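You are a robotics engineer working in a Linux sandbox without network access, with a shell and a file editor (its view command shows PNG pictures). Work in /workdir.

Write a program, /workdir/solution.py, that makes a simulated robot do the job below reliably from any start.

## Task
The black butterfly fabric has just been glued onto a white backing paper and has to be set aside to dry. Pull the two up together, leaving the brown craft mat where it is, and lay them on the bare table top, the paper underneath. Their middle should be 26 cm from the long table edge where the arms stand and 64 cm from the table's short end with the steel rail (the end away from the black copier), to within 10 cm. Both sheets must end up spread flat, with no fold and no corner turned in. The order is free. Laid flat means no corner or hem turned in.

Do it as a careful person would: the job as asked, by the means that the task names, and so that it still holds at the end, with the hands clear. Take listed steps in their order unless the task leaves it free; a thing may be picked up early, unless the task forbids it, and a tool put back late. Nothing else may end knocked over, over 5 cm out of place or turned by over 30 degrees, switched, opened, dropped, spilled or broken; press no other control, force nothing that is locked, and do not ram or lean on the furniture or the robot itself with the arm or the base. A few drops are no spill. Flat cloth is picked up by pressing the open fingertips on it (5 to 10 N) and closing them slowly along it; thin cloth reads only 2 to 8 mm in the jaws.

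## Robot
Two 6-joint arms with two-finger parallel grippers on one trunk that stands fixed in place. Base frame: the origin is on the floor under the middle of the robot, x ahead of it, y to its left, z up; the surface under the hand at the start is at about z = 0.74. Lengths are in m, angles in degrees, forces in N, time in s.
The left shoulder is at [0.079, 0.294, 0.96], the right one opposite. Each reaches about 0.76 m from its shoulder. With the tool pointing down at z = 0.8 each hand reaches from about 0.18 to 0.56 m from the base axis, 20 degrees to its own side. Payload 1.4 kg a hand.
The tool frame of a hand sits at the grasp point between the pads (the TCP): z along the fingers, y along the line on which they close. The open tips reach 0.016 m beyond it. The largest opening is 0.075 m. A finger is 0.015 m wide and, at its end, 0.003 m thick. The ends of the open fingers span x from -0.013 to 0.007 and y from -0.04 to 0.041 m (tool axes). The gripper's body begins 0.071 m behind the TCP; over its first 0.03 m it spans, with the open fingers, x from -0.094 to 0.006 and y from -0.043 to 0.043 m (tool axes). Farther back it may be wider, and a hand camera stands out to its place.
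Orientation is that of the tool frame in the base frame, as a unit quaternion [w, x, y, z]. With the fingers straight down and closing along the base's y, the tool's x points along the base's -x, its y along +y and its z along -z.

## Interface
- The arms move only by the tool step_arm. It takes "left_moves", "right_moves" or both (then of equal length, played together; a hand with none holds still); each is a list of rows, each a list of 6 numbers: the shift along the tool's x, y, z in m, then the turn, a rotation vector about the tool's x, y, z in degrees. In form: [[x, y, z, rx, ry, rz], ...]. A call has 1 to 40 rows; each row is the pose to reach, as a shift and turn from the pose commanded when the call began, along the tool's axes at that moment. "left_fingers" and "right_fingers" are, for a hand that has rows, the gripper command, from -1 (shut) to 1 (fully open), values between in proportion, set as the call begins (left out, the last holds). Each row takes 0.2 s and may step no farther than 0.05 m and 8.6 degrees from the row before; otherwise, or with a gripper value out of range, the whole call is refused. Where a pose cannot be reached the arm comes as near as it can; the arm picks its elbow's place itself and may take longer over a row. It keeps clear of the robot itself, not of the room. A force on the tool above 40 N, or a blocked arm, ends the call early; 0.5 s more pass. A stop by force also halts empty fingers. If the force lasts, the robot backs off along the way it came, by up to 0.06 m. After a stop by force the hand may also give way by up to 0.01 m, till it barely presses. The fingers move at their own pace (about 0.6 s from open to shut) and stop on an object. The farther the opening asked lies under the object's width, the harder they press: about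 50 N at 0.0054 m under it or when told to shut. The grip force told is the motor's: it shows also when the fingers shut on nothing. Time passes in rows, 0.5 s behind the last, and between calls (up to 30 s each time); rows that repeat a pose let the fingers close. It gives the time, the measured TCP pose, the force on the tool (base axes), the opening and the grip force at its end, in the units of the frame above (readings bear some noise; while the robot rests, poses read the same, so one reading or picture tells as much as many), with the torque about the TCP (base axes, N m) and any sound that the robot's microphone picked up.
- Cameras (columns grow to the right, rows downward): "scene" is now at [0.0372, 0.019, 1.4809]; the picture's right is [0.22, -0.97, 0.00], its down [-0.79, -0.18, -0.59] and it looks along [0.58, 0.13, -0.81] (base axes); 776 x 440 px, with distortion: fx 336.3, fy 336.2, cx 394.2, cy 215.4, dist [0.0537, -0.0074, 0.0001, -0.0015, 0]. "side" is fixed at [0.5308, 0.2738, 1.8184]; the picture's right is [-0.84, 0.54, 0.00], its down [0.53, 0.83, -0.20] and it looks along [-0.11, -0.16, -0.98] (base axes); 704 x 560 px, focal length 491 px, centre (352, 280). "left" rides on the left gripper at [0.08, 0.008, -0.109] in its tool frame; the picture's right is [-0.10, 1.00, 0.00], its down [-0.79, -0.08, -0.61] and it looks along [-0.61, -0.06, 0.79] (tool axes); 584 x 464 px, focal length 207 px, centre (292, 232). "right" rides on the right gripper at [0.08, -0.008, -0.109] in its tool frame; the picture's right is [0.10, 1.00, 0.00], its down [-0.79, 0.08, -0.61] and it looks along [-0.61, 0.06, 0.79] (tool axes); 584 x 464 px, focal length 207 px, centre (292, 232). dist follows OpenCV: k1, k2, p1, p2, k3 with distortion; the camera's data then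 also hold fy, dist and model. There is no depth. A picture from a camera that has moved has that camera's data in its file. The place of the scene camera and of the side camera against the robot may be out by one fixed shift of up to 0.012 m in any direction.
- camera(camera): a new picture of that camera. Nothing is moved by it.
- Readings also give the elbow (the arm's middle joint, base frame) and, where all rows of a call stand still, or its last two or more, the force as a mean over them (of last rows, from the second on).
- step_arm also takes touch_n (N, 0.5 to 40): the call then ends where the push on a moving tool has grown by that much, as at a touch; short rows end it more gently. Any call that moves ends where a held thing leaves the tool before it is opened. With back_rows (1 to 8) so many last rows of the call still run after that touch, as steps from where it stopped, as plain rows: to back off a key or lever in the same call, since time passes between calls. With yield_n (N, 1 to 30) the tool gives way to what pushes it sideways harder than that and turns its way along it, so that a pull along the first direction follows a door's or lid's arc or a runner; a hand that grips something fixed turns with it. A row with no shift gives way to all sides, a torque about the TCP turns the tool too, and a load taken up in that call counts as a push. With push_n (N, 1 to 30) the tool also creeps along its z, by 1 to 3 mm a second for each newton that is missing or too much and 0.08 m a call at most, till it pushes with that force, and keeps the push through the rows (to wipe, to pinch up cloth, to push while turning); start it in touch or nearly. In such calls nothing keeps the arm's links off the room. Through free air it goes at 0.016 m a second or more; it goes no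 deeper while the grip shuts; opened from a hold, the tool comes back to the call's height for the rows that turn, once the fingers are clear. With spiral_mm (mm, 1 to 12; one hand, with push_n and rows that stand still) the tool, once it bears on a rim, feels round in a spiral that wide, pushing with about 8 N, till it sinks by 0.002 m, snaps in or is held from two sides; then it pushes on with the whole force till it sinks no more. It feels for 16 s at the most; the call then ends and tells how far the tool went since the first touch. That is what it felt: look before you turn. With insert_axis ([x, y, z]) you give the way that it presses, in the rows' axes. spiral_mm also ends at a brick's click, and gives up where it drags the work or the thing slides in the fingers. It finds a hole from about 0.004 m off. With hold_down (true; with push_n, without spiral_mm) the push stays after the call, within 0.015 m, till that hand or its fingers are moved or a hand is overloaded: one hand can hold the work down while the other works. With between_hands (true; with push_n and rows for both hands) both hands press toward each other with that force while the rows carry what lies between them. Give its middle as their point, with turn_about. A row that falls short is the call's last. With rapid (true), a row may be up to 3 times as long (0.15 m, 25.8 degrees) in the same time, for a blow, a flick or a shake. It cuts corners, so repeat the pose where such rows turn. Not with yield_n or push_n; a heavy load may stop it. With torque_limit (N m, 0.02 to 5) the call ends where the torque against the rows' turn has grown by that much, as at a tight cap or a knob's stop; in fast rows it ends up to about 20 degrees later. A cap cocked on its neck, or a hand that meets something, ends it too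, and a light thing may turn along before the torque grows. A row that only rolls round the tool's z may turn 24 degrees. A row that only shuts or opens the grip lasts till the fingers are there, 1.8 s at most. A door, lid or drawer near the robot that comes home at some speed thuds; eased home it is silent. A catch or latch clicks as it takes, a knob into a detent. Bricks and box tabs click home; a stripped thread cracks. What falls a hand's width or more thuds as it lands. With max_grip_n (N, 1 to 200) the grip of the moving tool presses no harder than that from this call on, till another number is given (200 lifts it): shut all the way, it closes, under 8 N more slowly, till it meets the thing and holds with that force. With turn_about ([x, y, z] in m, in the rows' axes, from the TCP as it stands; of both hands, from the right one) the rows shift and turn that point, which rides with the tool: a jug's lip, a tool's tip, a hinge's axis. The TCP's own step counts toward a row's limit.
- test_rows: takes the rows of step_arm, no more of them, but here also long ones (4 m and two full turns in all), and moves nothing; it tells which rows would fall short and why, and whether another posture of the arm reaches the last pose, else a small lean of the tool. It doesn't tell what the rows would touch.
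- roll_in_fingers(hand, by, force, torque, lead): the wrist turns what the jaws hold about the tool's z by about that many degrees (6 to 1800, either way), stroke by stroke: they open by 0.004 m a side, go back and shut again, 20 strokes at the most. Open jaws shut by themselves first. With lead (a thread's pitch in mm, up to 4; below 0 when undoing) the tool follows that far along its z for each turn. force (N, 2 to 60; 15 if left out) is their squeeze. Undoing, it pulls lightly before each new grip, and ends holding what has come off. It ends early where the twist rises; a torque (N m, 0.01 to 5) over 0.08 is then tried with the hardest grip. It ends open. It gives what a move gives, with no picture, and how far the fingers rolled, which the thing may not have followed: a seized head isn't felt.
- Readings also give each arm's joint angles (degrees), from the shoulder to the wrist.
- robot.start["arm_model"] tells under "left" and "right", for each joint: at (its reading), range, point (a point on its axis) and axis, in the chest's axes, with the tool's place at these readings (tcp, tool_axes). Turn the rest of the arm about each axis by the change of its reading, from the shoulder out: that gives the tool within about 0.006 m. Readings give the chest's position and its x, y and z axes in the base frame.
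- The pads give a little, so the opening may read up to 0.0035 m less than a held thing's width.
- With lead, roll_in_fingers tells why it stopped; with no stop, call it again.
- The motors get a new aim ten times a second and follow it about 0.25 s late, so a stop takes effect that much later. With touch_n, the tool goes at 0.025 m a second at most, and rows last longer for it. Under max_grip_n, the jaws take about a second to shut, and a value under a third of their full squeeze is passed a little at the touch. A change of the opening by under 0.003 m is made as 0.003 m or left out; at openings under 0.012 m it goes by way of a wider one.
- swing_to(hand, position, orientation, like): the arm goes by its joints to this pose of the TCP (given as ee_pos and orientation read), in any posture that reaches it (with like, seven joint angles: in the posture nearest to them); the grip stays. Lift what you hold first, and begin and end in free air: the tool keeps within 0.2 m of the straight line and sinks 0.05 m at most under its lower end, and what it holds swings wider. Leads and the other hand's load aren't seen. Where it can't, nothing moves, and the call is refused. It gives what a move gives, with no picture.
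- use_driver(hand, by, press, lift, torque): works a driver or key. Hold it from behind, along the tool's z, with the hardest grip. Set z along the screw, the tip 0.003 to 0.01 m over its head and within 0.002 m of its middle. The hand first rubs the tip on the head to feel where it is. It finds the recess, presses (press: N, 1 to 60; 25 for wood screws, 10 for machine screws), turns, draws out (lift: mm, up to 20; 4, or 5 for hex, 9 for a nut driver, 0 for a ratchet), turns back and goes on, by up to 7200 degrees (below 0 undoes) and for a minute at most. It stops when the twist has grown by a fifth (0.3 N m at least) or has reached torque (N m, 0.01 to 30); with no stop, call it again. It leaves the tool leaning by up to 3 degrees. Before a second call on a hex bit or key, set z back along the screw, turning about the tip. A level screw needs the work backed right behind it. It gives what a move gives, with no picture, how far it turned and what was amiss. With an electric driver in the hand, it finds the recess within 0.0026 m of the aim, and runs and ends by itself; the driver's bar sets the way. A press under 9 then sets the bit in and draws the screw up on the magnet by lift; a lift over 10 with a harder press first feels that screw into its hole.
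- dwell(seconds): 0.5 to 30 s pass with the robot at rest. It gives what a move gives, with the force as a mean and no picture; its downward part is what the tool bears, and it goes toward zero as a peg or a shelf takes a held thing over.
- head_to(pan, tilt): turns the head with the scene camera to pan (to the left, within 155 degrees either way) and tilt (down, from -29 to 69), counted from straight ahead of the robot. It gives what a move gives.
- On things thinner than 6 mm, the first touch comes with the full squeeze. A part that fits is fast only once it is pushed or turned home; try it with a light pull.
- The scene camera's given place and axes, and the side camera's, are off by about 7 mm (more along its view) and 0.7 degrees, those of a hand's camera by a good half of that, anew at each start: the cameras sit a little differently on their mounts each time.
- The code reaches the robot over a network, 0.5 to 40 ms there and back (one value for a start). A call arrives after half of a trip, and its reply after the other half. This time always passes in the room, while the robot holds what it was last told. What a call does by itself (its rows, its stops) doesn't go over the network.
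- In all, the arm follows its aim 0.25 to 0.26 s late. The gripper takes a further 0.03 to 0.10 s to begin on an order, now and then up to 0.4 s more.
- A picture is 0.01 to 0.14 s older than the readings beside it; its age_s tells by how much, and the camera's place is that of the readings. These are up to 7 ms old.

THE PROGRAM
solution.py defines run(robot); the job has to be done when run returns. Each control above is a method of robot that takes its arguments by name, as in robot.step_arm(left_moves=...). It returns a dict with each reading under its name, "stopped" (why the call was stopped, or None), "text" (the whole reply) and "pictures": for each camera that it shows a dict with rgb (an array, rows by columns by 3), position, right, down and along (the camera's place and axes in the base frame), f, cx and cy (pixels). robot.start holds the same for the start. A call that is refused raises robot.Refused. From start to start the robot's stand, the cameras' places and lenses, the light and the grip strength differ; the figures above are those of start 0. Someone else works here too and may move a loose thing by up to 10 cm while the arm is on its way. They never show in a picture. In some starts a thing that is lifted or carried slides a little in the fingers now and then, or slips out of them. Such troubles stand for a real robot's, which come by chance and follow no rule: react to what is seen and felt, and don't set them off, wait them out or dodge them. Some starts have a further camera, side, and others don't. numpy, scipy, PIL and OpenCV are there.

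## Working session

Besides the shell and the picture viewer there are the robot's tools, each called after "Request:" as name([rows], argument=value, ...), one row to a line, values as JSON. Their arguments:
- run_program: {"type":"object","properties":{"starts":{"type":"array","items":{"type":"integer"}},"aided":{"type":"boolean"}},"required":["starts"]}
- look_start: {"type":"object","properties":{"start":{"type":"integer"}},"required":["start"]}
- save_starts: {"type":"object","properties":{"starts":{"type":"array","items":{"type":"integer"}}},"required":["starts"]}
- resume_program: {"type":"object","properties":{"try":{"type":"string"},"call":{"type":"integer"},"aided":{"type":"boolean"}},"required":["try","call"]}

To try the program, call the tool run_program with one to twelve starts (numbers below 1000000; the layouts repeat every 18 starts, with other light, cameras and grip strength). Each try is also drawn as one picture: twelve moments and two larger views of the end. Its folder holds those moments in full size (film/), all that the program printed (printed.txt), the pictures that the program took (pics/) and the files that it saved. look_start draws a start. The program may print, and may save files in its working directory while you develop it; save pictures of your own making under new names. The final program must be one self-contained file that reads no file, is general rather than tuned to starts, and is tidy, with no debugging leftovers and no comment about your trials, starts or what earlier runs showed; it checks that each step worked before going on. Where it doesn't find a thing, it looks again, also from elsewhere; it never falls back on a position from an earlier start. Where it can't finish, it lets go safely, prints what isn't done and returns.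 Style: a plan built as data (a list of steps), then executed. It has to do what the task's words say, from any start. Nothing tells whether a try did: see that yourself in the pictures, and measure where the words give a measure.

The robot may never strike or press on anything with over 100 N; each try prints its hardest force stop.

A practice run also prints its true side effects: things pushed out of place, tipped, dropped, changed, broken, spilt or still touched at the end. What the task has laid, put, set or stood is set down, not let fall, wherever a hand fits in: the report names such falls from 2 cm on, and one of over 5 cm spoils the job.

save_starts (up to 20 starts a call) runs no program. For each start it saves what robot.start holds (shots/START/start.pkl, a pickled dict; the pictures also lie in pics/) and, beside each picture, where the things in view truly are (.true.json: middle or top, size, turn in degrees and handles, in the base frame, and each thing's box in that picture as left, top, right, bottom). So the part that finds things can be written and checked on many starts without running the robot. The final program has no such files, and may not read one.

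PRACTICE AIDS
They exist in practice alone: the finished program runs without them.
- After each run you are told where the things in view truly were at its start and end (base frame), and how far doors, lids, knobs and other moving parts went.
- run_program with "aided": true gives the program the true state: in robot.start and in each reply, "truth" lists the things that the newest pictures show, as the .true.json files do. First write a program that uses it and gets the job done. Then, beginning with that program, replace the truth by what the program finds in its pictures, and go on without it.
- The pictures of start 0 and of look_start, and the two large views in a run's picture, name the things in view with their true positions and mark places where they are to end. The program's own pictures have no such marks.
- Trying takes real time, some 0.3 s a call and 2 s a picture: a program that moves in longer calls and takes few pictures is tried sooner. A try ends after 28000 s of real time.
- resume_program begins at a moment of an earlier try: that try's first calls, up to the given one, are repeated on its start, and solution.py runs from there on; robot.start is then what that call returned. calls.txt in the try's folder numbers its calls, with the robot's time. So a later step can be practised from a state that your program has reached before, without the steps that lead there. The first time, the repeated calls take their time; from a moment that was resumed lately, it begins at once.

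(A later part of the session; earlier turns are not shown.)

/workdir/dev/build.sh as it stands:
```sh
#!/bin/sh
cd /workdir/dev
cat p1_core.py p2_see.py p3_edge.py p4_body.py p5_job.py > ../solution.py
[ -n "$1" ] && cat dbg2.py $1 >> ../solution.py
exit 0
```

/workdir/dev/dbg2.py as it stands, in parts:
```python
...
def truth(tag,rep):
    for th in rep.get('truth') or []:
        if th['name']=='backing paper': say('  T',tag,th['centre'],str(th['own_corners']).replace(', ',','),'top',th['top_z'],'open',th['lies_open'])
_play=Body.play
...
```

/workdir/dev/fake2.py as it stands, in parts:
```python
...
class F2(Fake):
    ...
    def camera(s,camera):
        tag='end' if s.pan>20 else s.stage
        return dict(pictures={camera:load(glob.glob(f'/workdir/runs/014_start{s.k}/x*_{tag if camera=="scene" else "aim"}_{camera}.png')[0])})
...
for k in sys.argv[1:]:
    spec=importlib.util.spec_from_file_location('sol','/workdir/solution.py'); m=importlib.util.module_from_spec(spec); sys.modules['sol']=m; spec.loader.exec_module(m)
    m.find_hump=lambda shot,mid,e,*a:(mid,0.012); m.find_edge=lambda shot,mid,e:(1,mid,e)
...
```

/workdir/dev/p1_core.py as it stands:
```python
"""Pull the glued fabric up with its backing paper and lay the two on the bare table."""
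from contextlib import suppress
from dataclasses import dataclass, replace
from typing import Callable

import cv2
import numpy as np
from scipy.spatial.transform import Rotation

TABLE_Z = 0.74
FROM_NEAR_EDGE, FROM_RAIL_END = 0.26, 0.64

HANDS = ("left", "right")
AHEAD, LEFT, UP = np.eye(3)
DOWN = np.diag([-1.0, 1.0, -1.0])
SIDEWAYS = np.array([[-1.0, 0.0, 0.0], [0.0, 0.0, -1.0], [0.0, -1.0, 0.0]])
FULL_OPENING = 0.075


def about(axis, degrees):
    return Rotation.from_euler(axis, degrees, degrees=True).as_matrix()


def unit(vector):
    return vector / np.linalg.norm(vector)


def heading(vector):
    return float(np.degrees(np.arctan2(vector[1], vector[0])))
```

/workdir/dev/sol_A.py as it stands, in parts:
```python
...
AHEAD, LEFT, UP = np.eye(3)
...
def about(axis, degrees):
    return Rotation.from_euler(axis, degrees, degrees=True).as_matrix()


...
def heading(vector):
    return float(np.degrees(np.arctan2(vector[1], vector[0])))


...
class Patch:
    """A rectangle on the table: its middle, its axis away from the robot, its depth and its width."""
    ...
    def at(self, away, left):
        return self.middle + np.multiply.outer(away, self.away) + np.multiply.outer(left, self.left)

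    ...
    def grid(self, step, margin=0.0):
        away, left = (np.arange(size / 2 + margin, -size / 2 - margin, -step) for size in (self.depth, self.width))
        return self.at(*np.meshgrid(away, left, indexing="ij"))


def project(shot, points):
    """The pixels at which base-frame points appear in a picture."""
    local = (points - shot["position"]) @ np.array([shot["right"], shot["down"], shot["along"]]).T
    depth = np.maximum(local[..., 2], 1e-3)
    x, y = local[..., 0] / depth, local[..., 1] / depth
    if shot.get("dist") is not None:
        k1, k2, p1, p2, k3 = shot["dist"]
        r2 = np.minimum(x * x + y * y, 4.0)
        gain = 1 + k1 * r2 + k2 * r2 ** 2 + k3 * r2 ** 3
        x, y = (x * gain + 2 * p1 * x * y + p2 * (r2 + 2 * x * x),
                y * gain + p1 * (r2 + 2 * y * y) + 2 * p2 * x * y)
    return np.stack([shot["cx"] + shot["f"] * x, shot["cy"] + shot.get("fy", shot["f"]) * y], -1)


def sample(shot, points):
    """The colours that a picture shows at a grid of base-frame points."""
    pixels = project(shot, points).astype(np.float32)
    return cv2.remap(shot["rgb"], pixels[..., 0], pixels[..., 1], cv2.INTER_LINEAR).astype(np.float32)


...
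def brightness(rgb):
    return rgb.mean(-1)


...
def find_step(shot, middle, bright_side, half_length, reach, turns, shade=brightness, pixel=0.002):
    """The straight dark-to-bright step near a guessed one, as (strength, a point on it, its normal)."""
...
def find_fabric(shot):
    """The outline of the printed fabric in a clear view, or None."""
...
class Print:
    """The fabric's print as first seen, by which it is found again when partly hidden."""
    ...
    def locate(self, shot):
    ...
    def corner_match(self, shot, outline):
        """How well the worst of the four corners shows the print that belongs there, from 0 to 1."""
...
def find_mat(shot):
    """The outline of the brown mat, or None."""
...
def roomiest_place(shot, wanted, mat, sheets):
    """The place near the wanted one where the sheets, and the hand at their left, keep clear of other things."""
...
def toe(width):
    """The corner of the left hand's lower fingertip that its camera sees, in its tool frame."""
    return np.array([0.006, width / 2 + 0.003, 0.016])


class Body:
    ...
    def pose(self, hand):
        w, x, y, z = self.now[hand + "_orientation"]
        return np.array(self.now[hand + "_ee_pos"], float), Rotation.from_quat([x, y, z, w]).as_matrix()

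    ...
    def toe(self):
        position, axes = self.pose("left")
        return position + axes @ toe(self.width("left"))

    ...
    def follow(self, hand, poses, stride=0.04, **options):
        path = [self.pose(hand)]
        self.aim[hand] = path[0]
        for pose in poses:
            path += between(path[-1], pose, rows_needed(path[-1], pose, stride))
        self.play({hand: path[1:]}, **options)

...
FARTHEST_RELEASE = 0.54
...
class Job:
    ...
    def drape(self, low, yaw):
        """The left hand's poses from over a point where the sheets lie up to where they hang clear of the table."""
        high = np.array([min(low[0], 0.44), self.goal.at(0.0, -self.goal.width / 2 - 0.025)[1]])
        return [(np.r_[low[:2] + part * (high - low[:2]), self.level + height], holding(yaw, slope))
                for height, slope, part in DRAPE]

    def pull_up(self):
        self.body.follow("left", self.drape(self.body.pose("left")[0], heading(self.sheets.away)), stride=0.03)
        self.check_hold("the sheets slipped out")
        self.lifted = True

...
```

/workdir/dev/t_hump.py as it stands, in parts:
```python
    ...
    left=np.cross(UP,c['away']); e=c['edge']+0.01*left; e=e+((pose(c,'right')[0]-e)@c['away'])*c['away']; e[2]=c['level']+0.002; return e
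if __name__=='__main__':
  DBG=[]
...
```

Request:
run_program(starts=[100,101,102,103,104,105,106,107])

```text
start 100: the program ran to its end; ended at 63 s after 50 calls; force stops 0; side effects: none; picture: runs/017_start100/film.png
truly, at the start (base frame, m): backing paper middle [0.46, -0.266, 0.74], its own corners [[0.617, -0.092, 0.74], [0.303, -0.092, 0.74], [0.303, -0.44, 0.74], [0.617, -0.44, 0.74]], 100% lying open; craft table gluing end top [0.56, 0.21, 0.74], turned 180.0 degrees; butterfly fabric middle [0.46, -0.263, 0.741], its own corners [[0.617, -0.092, 0.741], [0.303, -0.092, 0.741], [0.303, -0.434, 0.741], [0.617, -0.434, 0.741]], 100% lying open; craft mat middle [0.488, -0.255, 0.74], its own corners [[0.673, -0.002, 0.74], [0.295, -0.008, 0.74], [0.303, -0.508, 0.74], [0.681, -0.502, 0.74]], 100% lying open
truly, at the end (base frame, m): backing paper middle [0.563, 0.188, 0.74], its own corners [[0.711, 0.37, 0.74], [0.397, 0.354, 0.74], [0.416, 0.006, 0.74], [0.729, 0.023, 0.74]], 100% lying open; craft table gluing end top [0.56, 0.21, 0.74], turned 180.0 degrees; butterfly fabric middle [0.563, 0.191, 0.741], its own corners [[0.711, 0.37, 0.741], [0.397, 0.354, 0.741], [0.416, 0.012, 0.741], [0.729, 0.029, 0.741]], 100% lying open; long acrylic block middle [0.36, -0.699, 0.746], turned -166.0 degrees; plastic spoon middle [0.462, -0.641, 0.746], turned 23.0 degrees; lace daisy middle [0.432, -0.7, 0.75], turned to 0.0 degrees (shut -100.0, open 100.0); lace daisy middle [0.445, -0.684, 0.75], turned to 0.0 degrees (shut -100.0, open 100.0); lace daisy middle [0.422, -0.718, 0.75], turned to 0.0 degrees (shut -100.0, open 100.0); lace daisy middle [0.416, -0.738, 0.75], turned to -0.0 degrees (shut -100.0, open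 100.0); square acrylic block middle [0.498, -0.636, 0.744], turned -153.0 degrees; lace daisy middle [0.413, -0.758, 0.75], turned to -0.0 degrees (shut -100.0, open 100.0); lace daisy middle [0.412, -0.779, 0.75], turned to -0.0 degrees (shut -100.0, open 100.0); dabbing sponge middle [0.366, -0.821, 0.749]; lace daisy middle [0.413, -0.8, 0.75], turned to -0.0 degrees (shut -100.0, open 100.0)
truly, parts that move: lace daisy turns from -100 (shut) to 100 (open) degrees: 0 at the start, 0 to 0 on the way, 0 at the end; lace daisy turns from -100 (shut) to 100 (open) degrees: 0 at the start, 0 to 0 on the way, 0 at the end; lace daisy turns from -100 (shut) to 100 (open) degrees: 0 at the start, 0 to 0 on the way, 0 at the end; lace daisy turns from -100 (shut) to 100 (open) degrees: -0 at the start, -0 to -0 on the way, -0 at the end; lace daisy turns from -100 (shut) to 100 (open) degrees: -0 at the start, -0 to -0 on the way, -0 at the end; lace daisy turns from -100 (shut) to 100 (open) degrees: -0 at the start, -0 to -0 on the way, -0 at the end; lace daisy turns from -100 (shut) to 100 (open) degrees: -0 at the start, -0 to -0 on the way, -0 at the end; lace daisy turns from -100 (shut) to 100 (open) degrees: 0 at the start, 0 to 0 on the way, 0 at the end
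Done, 1 cm from the spot.

start 101: the program ran to its end; ended at 63 s after 50 calls; force stops 0; side effects: none; picture: runs/017_start101/film.png
truly, at the start (base frame, m): backing paper middle [0.46, -0.216, 0.74], its own corners [[0.617, -0.042, 0.74], [0.303, -0.042, 0.74], [0.303, -0.39, 0.74], [0.617, -0.39, 0.74]], 100% lying open; craft table gluing end top [0.56, 0.26, 0.74], turned 180.0 degrees; butterfly fabric middle [0.46, -0.213, 0.741], its own corners [[0.617, -0.042, 0.741], [0.303, -0.042, 0.741], [0.303, -0.384, 0.741], [0.617, -0.384, 0.741]], 100% lying open; craft mat middle [0.488, -0.205, 0.74], its own corners [[0.673, 0.048, 0.74], [0.295, 0.042, 0.74], [0.303, -0.458, 0.74], [0.681, -0.452, 0.74]], 100% lying open
truly, at the end (base frame, m): backing paper middle [0.556, 0.272, 0.74], its own corners [[0.702, 0.454, 0.74], [0.389, 0.436, 0.74], [0.409, 0.089, 0.74], [0.722, 0.107, 0.74]], 100% lying open; craft table gluing end top [0.56, 0.26, 0.74], turned 180.0 degrees; butterfly fabric middle [0.555, 0.275, 0.741], its own corners [[0.702, 0.454, 0.741], [0.389, 0.436, 0.741], [0.408, 0.095, 0.741], [0.722, 0.113, 0.741]], 100% lying open; long acrylic block middle [0.36, -0.649, 0.746], turned -166.0 degrees; plastic spoon middle [0.462, -0.591, 0.746], turned 23.0 degrees; lace daisy middle [0.432, -0.65, 0.75], turned to 0.0 degrees (shut -100.0, open 100.0); lace daisy middle [0.445, -0.634, 0.75], turned to 0.0 degrees (shut -100.0, open 100.0); lace daisy middle [0.422, -0.668, 0.75], turned to 0.0 degrees (shut -100.0, open 100.0); lace daisy middle [0.416, -0.688, 0.75], turned to -0.0 degrees (shut -100.0, open 100.0); lace daisy middle [0.413, -0.708, 0.75], turned to -0.0 degrees (shut -100.0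, open 100.0); square acrylic block middle [0.498, -0.586, 0.744], turned -153.0 degrees; lace daisy middle [0.412, -0.729, 0.75], turned to -0.0 degrees (shut -100.0, open 100.0); dabbing sponge middle [0.366, -0.771, 0.749]; lace daisy middle [0.413, -0.75, 0.75], turned to -0.0 degrees (shut -100.0, open 100.0); lace daisy middle [0.421, -0.768, 0.75], turned to -0.0 degrees (shut -100.0, open 100.0); craft stick middle [0.504, -0.684, 0.741], turned 118.0 degrees
truly, parts that move: lace daisy turns from -100 (shut) to 100 (open) degrees: 0 at the start, 0 to 0 on the way, 0 at the end; lace daisy turns from -100 (shut) to 100 (open) degrees: 0 at the start, 0 to 0 on the way, 0 at the end; lace daisy turns from -100 (shut) to 100 (open) degrees: -0 at the start, -0 to -0 on the way, -0 at the end; lace daisy turns from -100 (shut) to 100 (open) degrees: 0 at the start, 0 to 0 on the way, 0 at the end; lace daisy turns from -100 (shut) to 100 (open) degrees: -0 at the start, -0 to -0 on the way, -0 at the end; lace daisy turns from -100 (shut) to 100 (open) degrees: -0 at the start, -0 to -0 on the way, -0 at the end; lace daisy turns from -100 (shut) to 100 (open) degrees: -0 at the start, -0 to -0 on the way, -0 at the end; lace daisy turns from -100 (shut) to 100 (open) degrees: -0 at the start, -0 to -0 on the way, -0 at the end
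Done, 0 cm from the spot.

start 102: the program ran to its end; ended at 61 s after 49 calls; force stops 0; side effects: none; picture: runs/017_start102/film.png
truly, at the start (base frame, m): backing paper middle [0.41, -0.216, 0.74], its own corners [[0.567, -0.042, 0.74], [0.253, -0.042, 0.74], [0.253, -0.39, 0.74], [0.567, -0.39, 0.74]], 100% lying open; craft table gluing end top [0.51, 0.26, 0.74], turned 180.0 degrees; butterfly fabric middle [0.41, -0.213, 0.741], its own corners [[0.567, -0.042, 0.741], [0.253, -0.042, 0.741], [0.253, -0.384, 0.741], [0.567, -0.384, 0.741]], 100% lying open; craft mat middle [0.438, -0.205, 0.74], its own corners [[0.623, 0.048, 0.74], [0.245, 0.042, 0.74], [0.253, -0.458, 0.74], [0.631, -0.452, 0.74]], 100% lying open
truly, at the end (base frame, m): backing paper middle [0.51, 0.253, 0.74], its own corners [[0.667, 0.426, 0.74], [0.353, 0.427, 0.74], [0.352, 0.079, 0.74], [0.666, 0.079, 0.74]], 100% lying open; craft table gluing end top [0.51, 0.26, 0.74], turned 180.0 degrees; butterfly fabric middle [0.51, 0.256, 0.741], its own corners [[0.667, 0.426, 0.741], [0.353, 0.427, 0.741], [0.352, 0.085, 0.741], [0.666, 0.084, 0.741]], 100% lying open; long acrylic block middle [0.31, -0.649, 0.746], turned -166.0 degrees; plastic spoon middle [0.412, -0.591, 0.746], turned 23.0 degrees; lace daisy middle [0.382, -0.65, 0.75], turned to 0.0 degrees (shut -100.0, open 100.0); lace daisy middle [0.395, -0.634, 0.75], turned to 0.0 degrees (shut -100.0, open 100.0); lace daisy middle [0.372, -0.668, 0.75], turned to 0.0 degrees (shut -100.0, open 100.0); lace daisy middle [0.366, -0.688, 0.75], turned to -0.0 degrees (shut -100.0, open 100.0); lace daisy middle [0.363, -0.708, 0.75], turned to -0.0 degrees (shut -100.0,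 open 100.0); square acrylic block middle [0.448, -0.586, 0.744], turned -153.0 degrees; lace daisy middle [0.362, -0.729, 0.75], turned to -0.0 degrees (shut -100.0, open 100.0); dabbing sponge middle [0.316, -0.771, 0.749]; lace daisy middle [0.363, -0.75, 0.75], turned to -0.0 degrees (shut -100.0, open 100.0); craft stick middle [0.454, -0.684, 0.741], turned 118.0 degrees; reset button middle [0.378, -0.862, 0.89], slid to -0.0 (shut 0.0, open 0.002)
truly, parts that move: lace daisy turns from -100 (shut) to 100 (open) degrees: 0 at the start, 0 to 0 on the way, 0 at the end; lace daisy turns from -100 (shut) to 100 (open) degrees: 0 at the start, 0 to 0 on the way, 0 at the end; lace daisy turns from -100 (shut) to 100 (open) degrees: -0 at the start, -0 to -0 on the way, -0 at the end; lace daisy turns from -100 (shut) to 100 (open) degrees: 0 at the start, 0 to 0 on the way, 0 at the end; lace daisy turns from -100 (shut) to 100 (open) degrees: 0 at the start, 0 to 0 on the way, 0 at the end; lace daisy turns from -100 (shut) to 100 (open) degrees: -0 at the start, -0 to -0 on the way, -0 at the end; lace daisy turns from -100 (shut) to 100 (open) degrees: -0 at the start, -0 to -0 on the way, -0 at the end; copy button slides from 0 (shut) to 2 (open) mm: -0 at the start, -0 to -0 on the way, -0 at the end
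Done, 1 cm from the spot.

start 103: the program ran to its end; ended at 64 s after 50 calls; force stops 0; side effects: none; picture: runs/017_start103/film.png
truly, at the start (base frame, m): backing paper middle [0.46, -0.266, 0.74], its own corners [[0.617, -0.092, 0.74], [0.303, -0.092, 0.74], [0.303, -0.44, 0.74], [0.617, -0.44, 0.74]], 100% lying open; craft table gluing end top [0.56, 0.21, 0.74], turned 180.0 degrees; butterfly fabric middle [0.46, -0.263, 0.741], its own corners [[0.617, -0.092, 0.741], [0.303, -0.092, 0.741], [0.303, -0.434, 0.741], [0.617, -0.434, 0.741]], 100% lying open; craft mat middle [0.488, -0.255, 0.74], its own corners [[0.673, -0.002, 0.74], [0.295, -0.008, 0.74], [0.303, -0.508, 0.74], [0.681, -0.502, 0.74]], 100% lying open
truly, at the end (base frame, m): backing paper middle [0.491, 0.245, 0.757], its own corners [[0.672, 0.371, 0.74], [0.36, 0.406, 0.74], [0.306, 0.133, 0.755], [0.583, 0.276, 0.741]], 71% lying open; craft table gluing end top [0.56, 0.21, 0.74], turned 180.0 degrees; butterfly fabric middle [0.492, 0.245, 0.758], its own corners [[0.672, 0.371, 0.741], [0.36, 0.406, 0.741], [0.308, 0.131, 0.76], [0.586, 0.27, 0.74]], 73% lying open; long acrylic block middle [0.36, -0.699, 0.746], turned -166.0 degrees; plastic spoon middle [0.462, -0.641, 0.746], turned 23.0 degrees; lace daisy middle [0.432, -0.7, 0.75], turned to 0.0 degrees (shut -100.0, open 100.0); lace daisy middle [0.445, -0.684, 0.75], turned to 0.0 degrees (shut -100.0, open 100.0); lace daisy middle [0.422, -0.718, 0.75], turned to 0.0 degrees (shut -100.0, open 100.0); lace daisy middle [0.416, -0.738, 0.75], turned to -0.0 degrees (shut -100.0, open 100.0); square acrylic block middle [0.498, -0.636, 0.744], turned -153.0 degrees; lace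 daisy middle [0.413, -0.758, 0.75], turned to -0.0 degrees (shut -100.0, open 100.0); lace daisy middle [0.412, -0.779, 0.75], turned to -0.0 degrees (shut -100.0, open 100.0); dabbing sponge middle [0.366, -0.821, 0.749]; lace daisy middle [0.413, -0.8, 0.75], turned to -0.0 degrees (shut -100.0, open 100.0)
truly, parts that move: lace daisy turns from -100 (shut) to 100 (open) degrees: 0 at the start, 0 to 0 on the way, 0 at the end; lace daisy turns from -100 (shut) to 100 (open) degrees: 0 at the start, 0 to 0 on the way, 0 at the end; lace daisy turns from -100 (shut) to 100 (open) degrees: 0 at the start, 0 to 0 on the way, 0 at the end; lace daisy turns from -100 (shut) to 100 (open) degrees: -0 at the start, -0 to -0 on the way, -0 at the end; lace daisy turns from -100 (shut) to 100 (open) degrees: -0 at the start, -0 to -0 on the way, -0 at the end; lace daisy turns from -100 (shut) to 100 (open) degrees: -0 at the start, -0 to -0 on the way, -0 at the end; lace daisy turns from -100 (shut) to 100 (open) degrees: -0 at the start, -0 to -0 on the way, -0 at the end; lace daisy turns from -100 (shut) to 100 (open) degrees: 0 at the start, 0 to 0 on the way, 0 at the end
Not done: a corner does not seem to lie flat.

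start 104: the program ran to its end; ended at 67 s after 53 calls; force stops 0; side effects: none; picture: runs/017_start104/film.png
truly, at the start (base frame, m): backing paper middle [0.46, -0.216, 0.74], its own corners [[0.617, -0.042, 0.74], [0.303, -0.042, 0.74], [0.303, -0.39, 0.74], [0.617, -0.39, 0.74]], 100% lying open; craft table gluing end top [0.56, 0.26, 0.74], turned 180.0 degrees; butterfly fabric middle [0.46, -0.213, 0.741], its own corners [[0.617, -0.042, 0.741], [0.303, -0.042, 0.741], [0.303, -0.384, 0.741], [0.617, -0.384, 0.741]], 100% lying open; craft mat middle [0.488, -0.205, 0.74], its own corners [[0.673, 0.048, 0.74], [0.295, 0.042, 0.74], [0.303, -0.458, 0.74], [0.681, -0.452, 0.74]], 100% lying open
truly, at the end (base frame, m): backing paper middle [0.545, 0.238, 0.741], its own corners [[0.691, 0.421, 0.741], [0.379, 0.402, 0.74], [0.399, 0.055, 0.741], [0.712, 0.074, 0.74]], 100% lying open; craft table gluing end top [0.56, 0.26, 0.74], turned 180.0 degrees; butterfly fabric middle [0.545, 0.241, 0.741], its own corners [[0.691, 0.421, 0.741], [0.379, 0.402, 0.741], [0.399, 0.06, 0.741], [0.712, 0.08, 0.741]], 100% lying open; long acrylic block middle [0.36, -0.649, 0.746], turned -166.0 degrees; plastic spoon middle [0.462, -0.591, 0.746], turned 23.0 degrees; lace daisy middle [0.432, -0.65, 0.75], turned to 0.0 degrees (shut -100.0, open 100.0); lace daisy middle [0.422, -0.668, 0.75], turned to 0.0 degrees (shut -100.0, open 100.0); lace daisy middle [0.445, -0.634, 0.75], turned to 0.0 degrees (shut -100.0, open 100.0); lace daisy middle [0.416, -0.688, 0.75], turned to -0.0 degrees (shut -100.0, open 100.0); lace daisy middle [0.413, -0.708, 0.75], turned to -0.0 degrees (shut -100.0, open 100.0); lace daisy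 middle [0.412, -0.729, 0.75], turned to -0.0 degrees (shut -100.0, open 100.0); square acrylic block middle [0.498, -0.586, 0.744], turned -153.0 degrees; dabbing sponge middle [0.366, -0.771, 0.749]; lace daisy middle [0.413, -0.75, 0.75], turned to -0.0 degrees (shut -100.0, open 100.0); copy button middle [0.397, -0.883, 0.902], slid to -0.0 (shut 0.0, open 0.002); reset button middle [0.428, -0.862, 0.89], slid to -0.0 (shut 0.0, open 0.002)
truly, parts that move: lace daisy turns from -100 (shut) to 100 (open) degrees: 0 at the start, 0 to 0 on the way, 0 at the end; lace daisy turns from -100 (shut) to 100 (open) degrees: 0 at the start, 0 to 0 on the way, 0 at the end; lace daisy turns from -100 (shut) to 100 (open) degrees: -0 at the start, -0 to -0 on the way, -0 at the end; lace daisy turns from -100 (shut) to 100 (open) degrees: 0 at the start, 0 to 0 on the way, 0 at the end; lace daisy turns from -100 (shut) to 100 (open) degrees: -0 at the start, -0 to -0 on the way, -0 at the end; lace daisy turns from -100 (shut) to 100 (open) degrees: -0 at the start, -0 to -0 on the way, -0 at the end; lace daisy turns from -100 (shut) to 100 (open) degrees: -0 at the start, -0 to -0 on the way, -0 at the end; lace daisy turns from -100 (shut) to 100 (open) degrees: -0 at the start, -0 to -0 on the way, -0 at the end
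Done, 3 cm from the spot.

start 105: the program ran to its end; ended at 67 s after 53 calls; force stops 0; side effects: none; picture: runs/017_start105/film.png
truly, at the start (base frame, m): backing paper middle [0.41, -0.216, 0.74], its own corners [[0.567, -0.042, 0.74], [0.253, -0.042, 0.74], [0.253, -0.39, 0.74], [0.567, -0.39, 0.74]], 100% lying open; craft table gluing end top [0.51, 0.26, 0.74], turned 180.0 degrees; butterfly fabric middle [0.41, -0.213, 0.741], its own corners [[0.567, -0.042, 0.741], [0.253, -0.042, 0.741], [0.253, -0.384, 0.741], [0.567, -0.384, 0.741]], 100% lying open; craft mat middle [0.438, -0.205, 0.74], its own corners [[0.623, 0.048, 0.74], [0.245, 0.042, 0.74], [0.253, -0.458, 0.74], [0.631, -0.452, 0.74]], 100% lying open
truly, at the end (base frame, m): backing paper middle [0.515, 0.247, 0.741], its own corners [[0.675, 0.418, 0.743], [0.362, 0.424, 0.74], [0.355, 0.076, 0.74], [0.669, 0.07, 0.74]], 100% lying open; craft table gluing end top [0.51, 0.26, 0.74], turned 180.0 degrees; butterfly fabric middle [0.515, 0.25, 0.741], its own corners [[0.674, 0.418, 0.743], [0.362, 0.424, 0.741], [0.355, 0.082, 0.741], [0.669, 0.076, 0.741]], 100% lying open; long acrylic block middle [0.31, -0.649, 0.746], turned -166.0 degrees; plastic spoon middle [0.412, -0.591, 0.746], turned 23.0 degrees; lace daisy middle [0.382, -0.65, 0.75], turned to 0.0 degrees (shut -100.0, open 100.0); lace daisy middle [0.395, -0.634, 0.75], turned to 0.0 degrees (shut -100.0, open 100.0); lace daisy middle [0.372, -0.668, 0.75], turned to 0.0 degrees (shut -100.0, open 100.0); lace daisy middle [0.366, -0.688, 0.75], turned to -0.0 degrees (shut -100.0, open 100.0); lace daisy middle [0.363, -0.708, 0.75], turned to -0.0 degrees (shut -100.0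, open 100.0); square acrylic block middle [0.448, -0.586, 0.744], turned -153.0 degrees; lace daisy middle [0.362, -0.729, 0.75], turned to -0.0 degrees (shut -100.0, open 100.0); dabbing sponge middle [0.316, -0.771, 0.749]; lace daisy middle [0.363, -0.75, 0.75], turned to -0.0 degrees (shut -100.0, open 100.0); craft stick middle [0.454, -0.684, 0.741], turned 118.0 degrees; reset button middle [0.378, -0.862, 0.89], slid to -0.0 (shut 0.0, open 0.002)
truly, parts that move: lace daisy turns from -100 (shut) to 100 (open) degrees: 0 at the start, 0 to 0 on the way, 0 at the end; lace daisy turns from -100 (shut) to 100 (open) degrees: 0 at the start, 0 to 0 on the way, 0 at the end; lace daisy turns from -100 (shut) to 100 (open) degrees: 0 at the start, 0 to 0 on the way, 0 at the end; lace daisy turns from -100 (shut) to 100 (open) degrees: -0 at the start, -0 to -0 on the way, -0 at the end; lace daisy turns from -100 (shut) to 100 (open) degrees: -0 at the start, -0 to -0 on the way, -0 at the end; lace daisy turns from -100 (shut) to 100 (open) degrees: -0 at the start, -0 to -0 on the way, -0 at the end; lace daisy turns from -100 (shut) to 100 (open) degrees: -0 at the start, -0 to -0 on the way, -0 at the end; lace daisy turns from -100 (shut) to 100 (open) degrees: -0 at the start, -0 to -0 on the way, -0 at the end
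Done, 2 cm from the spot.

start 106: the program ran to its end; ended at 61 s after 47 calls; force stops 0; side effects: none; picture: runs/017_start106/film.png
truly, at the start (base frame, m): backing paper middle [0.46, -0.266, 0.74], its own corners [[0.617, -0.092, 0.74], [0.303, -0.092, 0.74], [0.303, -0.44, 0.74], [0.617, -0.44, 0.74]], 100% lying open; craft table gluing end top [0.56, 0.21, 0.74], turned 180.0 degrees; butterfly fabric middle [0.46, -0.263, 0.741], its own corners [[0.617, -0.092, 0.741], [0.303, -0.092, 0.741], [0.303, -0.434, 0.741], [0.617, -0.434, 0.741]], 100% lying open; craft mat middle [0.488, -0.255, 0.74], its own corners [[0.673, -0.002, 0.74], [0.295, -0.008, 0.74], [0.303, -0.508, 0.74], [0.681, -0.502, 0.74]], 100% lying open
truly, at the end (base frame, m): backing paper middle [0.561, 0.196, 0.741], its own corners [[0.69, 0.391, 0.742], [0.382, 0.345, 0.74], [0.431, 0.001, 0.74], [0.741, 0.047, 0.74]], 100% lying open; craft table gluing end top [0.56, 0.21, 0.74], turned 180.0 degrees; butterfly fabric middle [0.56, 0.198, 0.742], its own corners [[0.69, 0.391, 0.743], [0.382, 0.345, 0.741], [0.43, 0.006, 0.741], [0.741, 0.053, 0.741]], 100% lying open; long acrylic block middle [0.36, -0.699, 0.746], turned -166.0 degrees; plastic spoon middle [0.462, -0.641, 0.746], turned 23.0 degrees; lace daisy middle [0.432, -0.7, 0.75], turned to 0.0 degrees (shut -100.0, open 100.0); lace daisy middle [0.445, -0.684, 0.75], turned to 0.0 degrees (shut -100.0, open 100.0); lace daisy middle [0.422, -0.718, 0.75], turned to 0.0 degrees (shut -100.0, open 100.0); lace daisy middle [0.416, -0.738, 0.75], turned to -0.0 degrees (shut -100.0, open 100.0); square acrylic block middle [0.498, -0.636, 0.744], turned -153.0 degrees; lace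 daisy middle [0.413, -0.758, 0.75], turned to -0.0 degrees (shut -100.0, open 100.0); lace daisy middle [0.412, -0.779, 0.75], turned to -0.0 degrees (shut -100.0, open 100.0); dabbing sponge middle [0.366, -0.821, 0.749]; lace daisy middle [0.413, -0.8, 0.75], turned to -0.0 degrees (shut -100.0, open 100.0)
truly, parts that move: lace daisy turns from -100 (shut) to 100 (open) degrees: 0 at the start, 0 to 0 on the way, 0 at the end; lace daisy turns from -100 (shut) to 100 (open) degrees: 0 at the start, 0 to 0 on the way, 0 at the end; lace daisy turns from -100 (shut) to 100 (open) degrees: 0 at the start, 0 to 0 on the way, 0 at the end; lace daisy turns from -100 (shut) to 100 (open) degrees: -0 at the start, -0 to -0 on the way, -0 at the end; lace daisy turns from -100 (shut) to 100 (open) degrees: -0 at the start, -0 to -0 on the way, -0 at the end; lace daisy turns from -100 (shut) to 100 (open) degrees: -0 at the start, -0 to -0 on the way, -0 at the end; lace daisy turns from -100 (shut) to 100 (open) degrees: -0 at the start, -0 to -0 on the way, -0 at the end; lace daisy turns from -100 (shut) to 100 (open) degrees: -0 at the start, -0 to -0 on the way, -0 at the end
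Done, 1 cm from the spot.

start 107: the program ran to its end; ended at 62 s after 48 calls; force stops 0; side effects: none; picture: runs/017_start107/film.png
truly, at the start (base frame, m): backing paper middle [0.46, -0.216, 0.74], its own corners [[0.617, -0.042, 0.74], [0.303, -0.042, 0.74], [0.303, -0.39, 0.74], [0.617, -0.39, 0.74]], 100% lying open; craft table gluing end top [0.56, 0.26, 0.74], turned 180.0 degrees; butterfly fabric middle [0.46, -0.213, 0.741], its own corners [[0.617, -0.042, 0.741], [0.303, -0.042, 0.741], [0.303, -0.384, 0.741], [0.617, -0.384, 0.741]], 100% lying open; craft mat middle [0.488, -0.205, 0.74], its own corners [[0.673, 0.048, 0.74], [0.295, 0.042, 0.74], [0.303, -0.458, 0.74], [0.681, -0.452, 0.74]], 100% lying open
truly, at the end (base frame, m): backing paper middle [0.543, 0.251, 0.74], its own corners [[0.692, 0.431, 0.74], [0.378, 0.418, 0.74], [0.393, 0.07, 0.74], [0.707, 0.084, 0.74]], 100% lying open; craft table gluing end top [0.56, 0.26, 0.74], turned 180.0 degrees; butterfly fabric middle [0.543, 0.254, 0.741], its own corners [[0.692, 0.431, 0.741], [0.378, 0.418, 0.741], [0.393, 0.076, 0.741], [0.707, 0.09, 0.741]], 100% lying open; long acrylic block middle [0.36, -0.649, 0.746], turned -166.0 degrees; plastic spoon middle [0.462, -0.591, 0.746], turned 23.0 degrees; lace daisy middle [0.432, -0.65, 0.75], turned to 0.0 degrees (shut -100.0, open 100.0); lace daisy middle [0.422, -0.668, 0.75], turned to 0.0 degrees (shut -100.0, open 100.0); lace daisy middle [0.445, -0.634, 0.75], turned to 0.0 degrees (shut -100.0, open 100.0); lace daisy middle [0.416, -0.688, 0.75], turned to -0.0 degrees (shut -100.0, open 100.0); lace daisy middle [0.413, -0.708, 0.75], turned to -0.0 degrees (shut -100.0,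 open 100.0); square acrylic block middle [0.498, -0.586, 0.744], turned -153.0 degrees; lace daisy middle [0.412, -0.729, 0.75], turned to -0.0 degrees (shut -100.0, open 100.0); dabbing sponge middle [0.366, -0.771, 0.749]; lace daisy middle [0.413, -0.75, 0.75], turned to -0.0 degrees (shut -100.0, open 100.0); stop button middle [0.358, -0.892, 0.907], slid to -0.0 (shut 0.0, open 0.002); craft stick middle [0.504, -0.684, 0.741], turned 118.0 degrees
truly, parts that move: lace daisy turns from -100 (shut) to 100 (open) degrees: 0 at the start, 0 to 0 on the way, 0 at the end; reset button slides from 0 (shut) to 2 (open) mm: -0 at the start, -0 to -0 on the way, -0 at the end; lace daisy turns from -100 (shut) to 100 (open) degrees: 0 at the start, 0 to 0 on the way, 0 at the end; lace daisy turns from -100 (shut) to 100 (open) degrees: 0 at the start, 0 to 0 on the way, 0 at the end; lace daisy turns from -100 (shut) to 100 (open) degrees: 0 at the start, 0 to 0 on the way, 0 at the end; lace daisy turns from -100 (shut) to 100 (open) degrees: -0 at the start, -0 to -0 on the way, -0 at the end; lace daisy turns from -100 (shut) to 100 (open) degrees: -0 at the start, -0 to -0 on the way, -0 at the end; lace daisy turns from -100 (shut) to 100 (open) degrees: -0 at the start, -0 to -0 on the way, -0 at the end
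Done, 2 cm from the spot.
```

View /workdir/runs/017_start103/film.png

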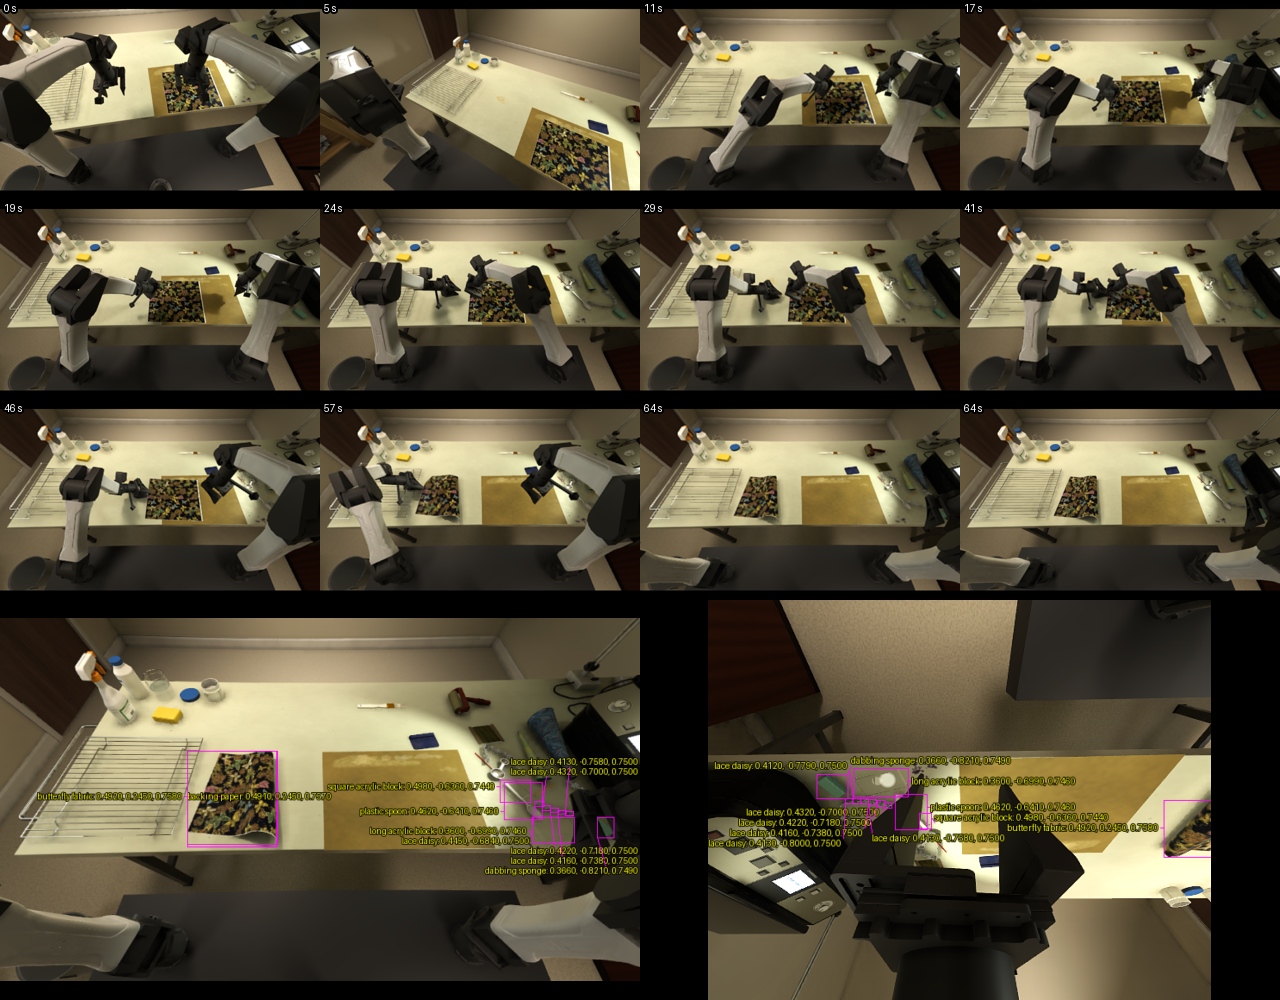

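```bash
cd /workdir/runs/017_start103; ls . film pics; cat calls.txt | cut -c1-220; cat printed.txt
```

```text
.:
calls.txt
film
film.png
pics
printed.txt
solution.py

film:
00_0s.png
01_5s.png
02_11s.png
03_17s.png
04_19s.png
05_24s.png
06_29s.png
07_41s.png
08_46s.png
09_57s.png
10_64s.png
11_64s.png

pics:
000_left.json
000_left.png
000_right.json
000_right.png
000_scene.json
000_scene.png
000_side.json
000_side.png
003_scene.json
003_scene.png
005_scene.json
005_scene.png
009_scene.json
009_scene.png
016_scene.json
016_scene.png
020_scene.json
020_scene.png
021_left.json
021_left.png
030_left.json
030_left.png
032_left.json
032_left.png
035_left.json
035_left.png
038_left.json
038_left.png
040_left.json
040_left.png
060_scene.json
060_scene.png
1 2.6 s step_arm
2 3.7 s head_to
3 3.7 s camera
4 5.5 s head_to
5 5.5 s camera
6 6.9 s head_to
7 10.8 s step_arm
8 10.9 s camera
9 12.0 s step_arm
10 13.5 s step_arm
11 16.7 s step_arm
12 17.6 s step_arm
13 18.6 s step_arm
14 18.6 s camera
15 21.5 s step_arm
16 23.7 s step_arm
17 23.8 s camera
18 23.9 s camera
19 25.1 s step_arm
20 26.2 s step_arm
21 27.2 s step_arm
22 28.1 s step_arm
23 28.8 s step_arm
24 31.0 s step_arm
25 32.1 s step_arm
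26 32.1 s camera
27 33.6 s step_arm
28 33.6 s camera
29 34.9 s step_arm
30 35.0 s camera
31 36.3 s step_arm
32 37.5 s step_arm
33 37.5 s camera
34 38.4 s step_arm
35 38.5 s camera
36 39.6 s step_arm
37 40.6 s step_arm
38 41.7 s step_arm
39 42.8 s step_arm
40 43.8 s step_arm
41 45.9 s step_arm
42 47.6 s step_arm
43 51.8 s step_arm
44 56.1 s step_arm
45 57.5 s step_arm
46 58.8 s step_arm
47 60.1 s step_arm
48 61.3 s step_arm
49 63.6 s step_arm
50 63.6 s camera
Not done: a corner does not seem to lie flat.
```

```bash
cd /workdir; cat > dev/off.py <<'E'
"""Offline: rebuild the job's state from a try's pictures."""
import sys,json,glob,cv2,numpy as np,importlib.util
def mod(path='/workdir/solution.py'):
    spec=importlib.util.spec_from_file_location('sol',path); m=importlib.util.module_from_spec(spec); sys.modules['sol']=m; spec.loader.exec_module(m); return m
def load(f):
    c=json.load(open(f[:-4]+'.json')); c=dict(c); c['rgb']=cv2.imread(f)[...,::-1].copy(); c['position']=np.array(c['position']); return c
if __name__=='__main__':
    m=mod('/workdir/dev/sol_A.py')
    for d in sys.argv[1:]:
        fs=sorted(glob.glob(f'/workdir/runs/{d}/pics/*_scene.png'))[1:]
        a,b=load(fs[0]),load(fs[1])
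        sheets=m.find_fabric(a); mat=m.find_mat(a)
        _,near,away=m.find_step(a,np.array([0.3,0.3,.74]),m.AHEAD,0.3,0.2,np.arange(-15,15.1,0.5))
        left=np.cross(m.UP,away); _,end,_=m.find_step(b,near+0.4*away+0.6*left,-left,0.35,0.35,[0])
        spot=near+.26*away+((end-near)@left-.64)*left
        goal=m.roomiest_place(a,m.replace(sheets,middle=spot,away=away),mat,sheets)
        P=m.Print(a,sheets); s2=P.locate(load(fs[4])); s3=P.locate(load(fs[-1]))
        f=lambda p:[p.middle.round(4).tolist(),round(m.heading(p.away),2),round(p.depth,3),round(p.width,3)]
        print(d,'goal',f(goal),'sheets',f(s2),'end',f(s3),round(P.corner_match(load(fs[-1]),s3),2))
E
head -c 600 runs/017_start103/pics/003_scene.json; echo; python dev/off.py 017_start103 017_start106 017_start100; python - <<'E'
import re,glob,numpy as np
for d in sorted(glob.glob('/workdir/runs/01[56]_start*')):
    for l in open(d+'/log.txt'):
        if l.startswith('  T') and 'pull' in l: print(d[-11:],l.strip()[:170])
E
```

```text
{"position": [0.0334, 0.0001, 1.4747], "right": [0.0014, -1.0, 0.0], "down": [-0.8488, -0.0012, -0.5287], "along": [0.5287, 0.0007, -0.8488], "f": 311.9, "cx": 394.2, "cy": 215.4, "fy": 311.8, "dist": [0.0537, -0.0074, 0.0001, -0.0015, 0], "model": "radial", "age_s": 0.039}
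017_start103 goal [[0.5612, 0.2233, 0.74], 0.5, np.float64(0.313), np.float64(0.338)] sheets [[0.4797, -0.0844, 0.74], -1.5, np.float64(0.313), np.float64(0.338)] end [[0.5047, 0.235, 0.74], -5.99, np.float64(0.313), np.float64(0.338)] 0.18
017_start106 goal [[0.5653, 0.2043, 0.74], 0.5, np.float64(0.311), np.float64(0.338)] sheets [[0.4843, -0.1166, 0.74], 1.78, np.float64(0.311), np.float64(0.338)] end [[0.5674, 0.1986, 0.74], 8.36, np.float64(0.311), np.float64(0.338)] 0.89
017_start100 goal [[0.5484, 0.1997, 0.74], 0.5, np.float64(0.309), np.float64(0.337)] sheets [[0.4515, -0.1082, 0.74], -3.23, np.float64(0.309), np.float64(0.337)] end [[0.5508, 0.1907, 0.74], 3.11, np.float64(0.309), np.float64(0.337)] 0.92
/015_start1 T x11_after-pull_up_scene [0.402, -0.041, 0.797] [[0.564,0.041,0.926],[0.253,0.065,0.929],[0.238,-0.177,0.734],[0.551,-0.192,0.74]] top 0.93 open 0.69
/015_start2 T x12_after-pull_up_scene [0.436, 0.076, 0.936] [[0.592,0.114,1.097],[0.286,0.117,1.109],[0.292,0.107,0.762],[0.589,0.043,0.763]] top 1.111 open 0.15
/015_start3 T x11_after-pull_up_scene [0.43, 0.021, 0.803] [[0.58,0.142,0.923],[0.272,0.108,0.938],[0.28,-0.127,0.74],[0.593,-0.112,0.74]] top 0.939 open 0.7
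/015_start4 T x11_after-pull_up_scene [0.434, 0.05, 0.936] [[0.589,0.067,1.11],[0.276,0.062,1.104],[0.282,0.018,0.761],[0.587,0.089,0.764]] top 1.11 open 0.09
/015_start5 T x12_after-pull_up_scene [0.441, 0.012, 0.803] [[0.599,0.13,0.915],[0.291,0.098,0.948],[0.289,-0.14,0.74],[0.602,-0.12,0.74]] top 0.948 open 0.69
/015_start7 T x11_after-pull_up_scene [0.437, -0.032, 0.804] [[0.588,0.034,0.925],[0.284,0.016,0.958],[0.305,-0.198,0.74],[0.613,-0.139,0.74]] top 0.958 open 0.64
/015_start8 T x11_after-pull_up_scene [0.434, 0.082, 0.943] [[0.597,0.1,1.11],[0.291,0.14,1.096],[0.276,0.031,0.778],[0.577,0.121,0.764]] top 1.114 open 0.14
/016_start0 T x12_after-pull_up_scene [0.444, 0.055, 0.934] [[0.604,0.067,1.103],[0.291,0.073,1.109],[0.289,0.066,0.762],[0.593,0.054,0.757]] top 1.109 open 0.1
/016_start1 T x12_after-pull_up_scene [0.434, 0.0, 0.932] [[0.582,0.022,1.11],[0.27,0.003,1.098],[0.285,0.006,0.752],[0.598,-0.016,0.766]] top 1.11 open 0.08
016_start10 T x12_after-pull_up_scene [0.449, -0.012, 0.922] [[0.597,0.021,1.1],[0.289,0.018,1.073],[0.308,-0.071,0.745],[0.602,0.037,0.753]] top 1.1 open 0.12
016_start11 T x12_after-pull_up_scene [0.449, 0.06, 0.934] [[0.606,0.073,1.107],[0.302,0.121,1.079],[0.297,0.013,0.762],[0.6,0.091,0.76]] top 1.108 open 0.13
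016_start15 T x12_after-pull_up_scene [0.432, 0.058, 0.924] [[0.579,0.143,1.078],[0.289,0.114,1.077],[0.275,-0.007,0.764],[0.577,0.075,0.743]] top 1.095 open 0.2
/016_start2 T x12_after-pull_up_scene [0.452, 0.055, 0.933] [[0.602,0.07,1.111],[0.293,0.097,1.085],[0.307,0.009,0.755],[0.607,0.099,0.765]] top 1.111 open 0.12
/016_start5 T x12_after-pull_up_scene [0.442, 0.064, 0.933] [[0.594,0.069,1.11],[0.282,0.09,1.099],[0.289,0.051,0.756],[0.602,0.07,0.763]] top 1.11 open 0.07
/016_start7 T x12_after-pull_up_scene [0.43, -0.02, 0.928] [[0.584,-0.011,1.103],[0.271,-0.002,1.097],[0.279,-0.015,0.751],[0.589,-0.02,0.757]] top 1.103 open 0.08
```

```bash
cd /workdir; cat > dev/e14.py <<'E'

# experiment: resume after the grip
def setup(k,robot): pass
def run(robot):
    j=Job(robot); JOB[0]=j; b=j.body
    P=lambda m,yaw:Patch(np.array(m),about('z',yaw)@AHEAD,0.313,0.338)
    j.goal=P([0.5612,0.2233,0.74],0.5); j.sheets=P([0.4797,-0.0844,0.74],-1.5)
    p,R=b.pose('left'); j.level=(p+R@toe(0.04))[2]+0.001
    j.grip_offset=np.clip((p-j.sheets.middle)@j.sheets.away-0.005,-.03,.03)
    def T(tag):
        rep=robot.camera(camera='scene'); Image.fromarray(rep['pictures']['scene']['rgb']).save(f'x{COUNT[0]:02d}_{tag}_scene.png'); COUNT[0]+=1
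        for th in rep['truth']:
            if th['name']=='backing paper': print(tag,b.pose('left')[0].round(3).tolist(),th['centre'],str(th['own_corners']).replace(', ',','),'top',th['top_z'],'open',th['lies_open'])
    EXP(j,b,T)
def EXP(j,b,T):
    j.pull_up(); T('hang')
    low=j.goal.at(j.grip_offset,j.goal.width/2-0.018); low[0]=min(low[0],FARTHEST_RELEASE)
    path=j.drape(low,0.5)[::-1][1:]
    b.follow('left',path[:2],stride=0.03); T('h30')
    b.follow('left',path[2:4],stride=0.03); T('h20')
    b.follow('left',path[4:],stride=0.03); T('h05')
E
dev/build.sh e14.py; python - <<'E'
import sys,glob,numpy as np,cv2
sys.path.insert(0,'/workdir/dev'); from off import *
m=mod('/workdir/dev/sol_A.py')
def scores(self,shot,outline):
    size, slack = 30, 10
    seen = m.brightness(m.sample(shot, outline.grid(self.PIXEL, slack * self.PIXEL)))
    out=[]
    for flip in (np.s_[:, :], np.s_[::-1, :], np.s_[:, ::-1], np.s_[::-1, ::-1]):
        window = np.ascontiguousarray(seen[flip][:size + 2 * slack, :size + 2 * slack])
        corner = np.ascontiguousarray(self.image[flip][2:size, 2:size])
        out.append(round(float(cv2.matchTemplate(window, corner, cv2.TM_CCOEFF_NORMED).max()),2))
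    return out
for d in sorted(glob.glob('/workdir/runs/016_start*')):
    a=load(d+'/x00_survey_scene.png'); P=m.Print(a,m.find_fabric(a))
    s=load(glob.glob(d+'/x*after-lay_down_scene.png')[0]); o=P.locate(s)
    e=load(glob.glob(d+'/x*put_right_scene.png')[0]); o2=P.locate(e)
    print(d[-11:],o and (o.middle[:2].round(3),scores(P,s,o)),o2.middle[:2].round(3),scores(P,e,o2))
E
```

```text
/016_start0 (array([0.504, 0.261]), [0.68, 0.41, 0.98, 0.98]) [0.504 0.259] [0.97, 0.89, 0.98, 0.98]
/016_start1 (array([0.554, 0.225]), [0.44, 0.7, 0.96, 0.97]) [0.552 0.217] [0.96, 0.91, 0.96, 0.97]
016_start10 (array([0.564, 0.194]), [0.39, 0.74, 0.95, 0.98]) [0.564 0.192] [0.97, 0.92, 0.96, 0.98]
016_start11 (array([0.575, 0.301]), [0.49, 0.62, 0.97, 0.98]) [0.571 0.294] [0.99, 0.94, 0.98, 0.98]
016_start15 (array([0.524, 0.288]), [0.72, 0.34, 0.96, 0.99]) [0.525 0.28 ] [0.98, 0.95, 0.97, 0.99]
/016_start2 (array([0.556, 0.272]), [0.51, 0.64, 0.97, 0.98]) [0.555 0.266] [0.98, 0.92, 0.97, 0.98]
/016_start5 (array([0.546, 0.284]), [0.45, 0.63, 0.98, 0.99]) [0.543 0.274] [0.98, 0.91, 0.94, 0.99]
/016_start7 (array([0.536, 0.182]), [0.45, 0.69, 0.97, 0.97]) [0.533 0.175] [0.96, 0.91, 0.98, 0.97]
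```

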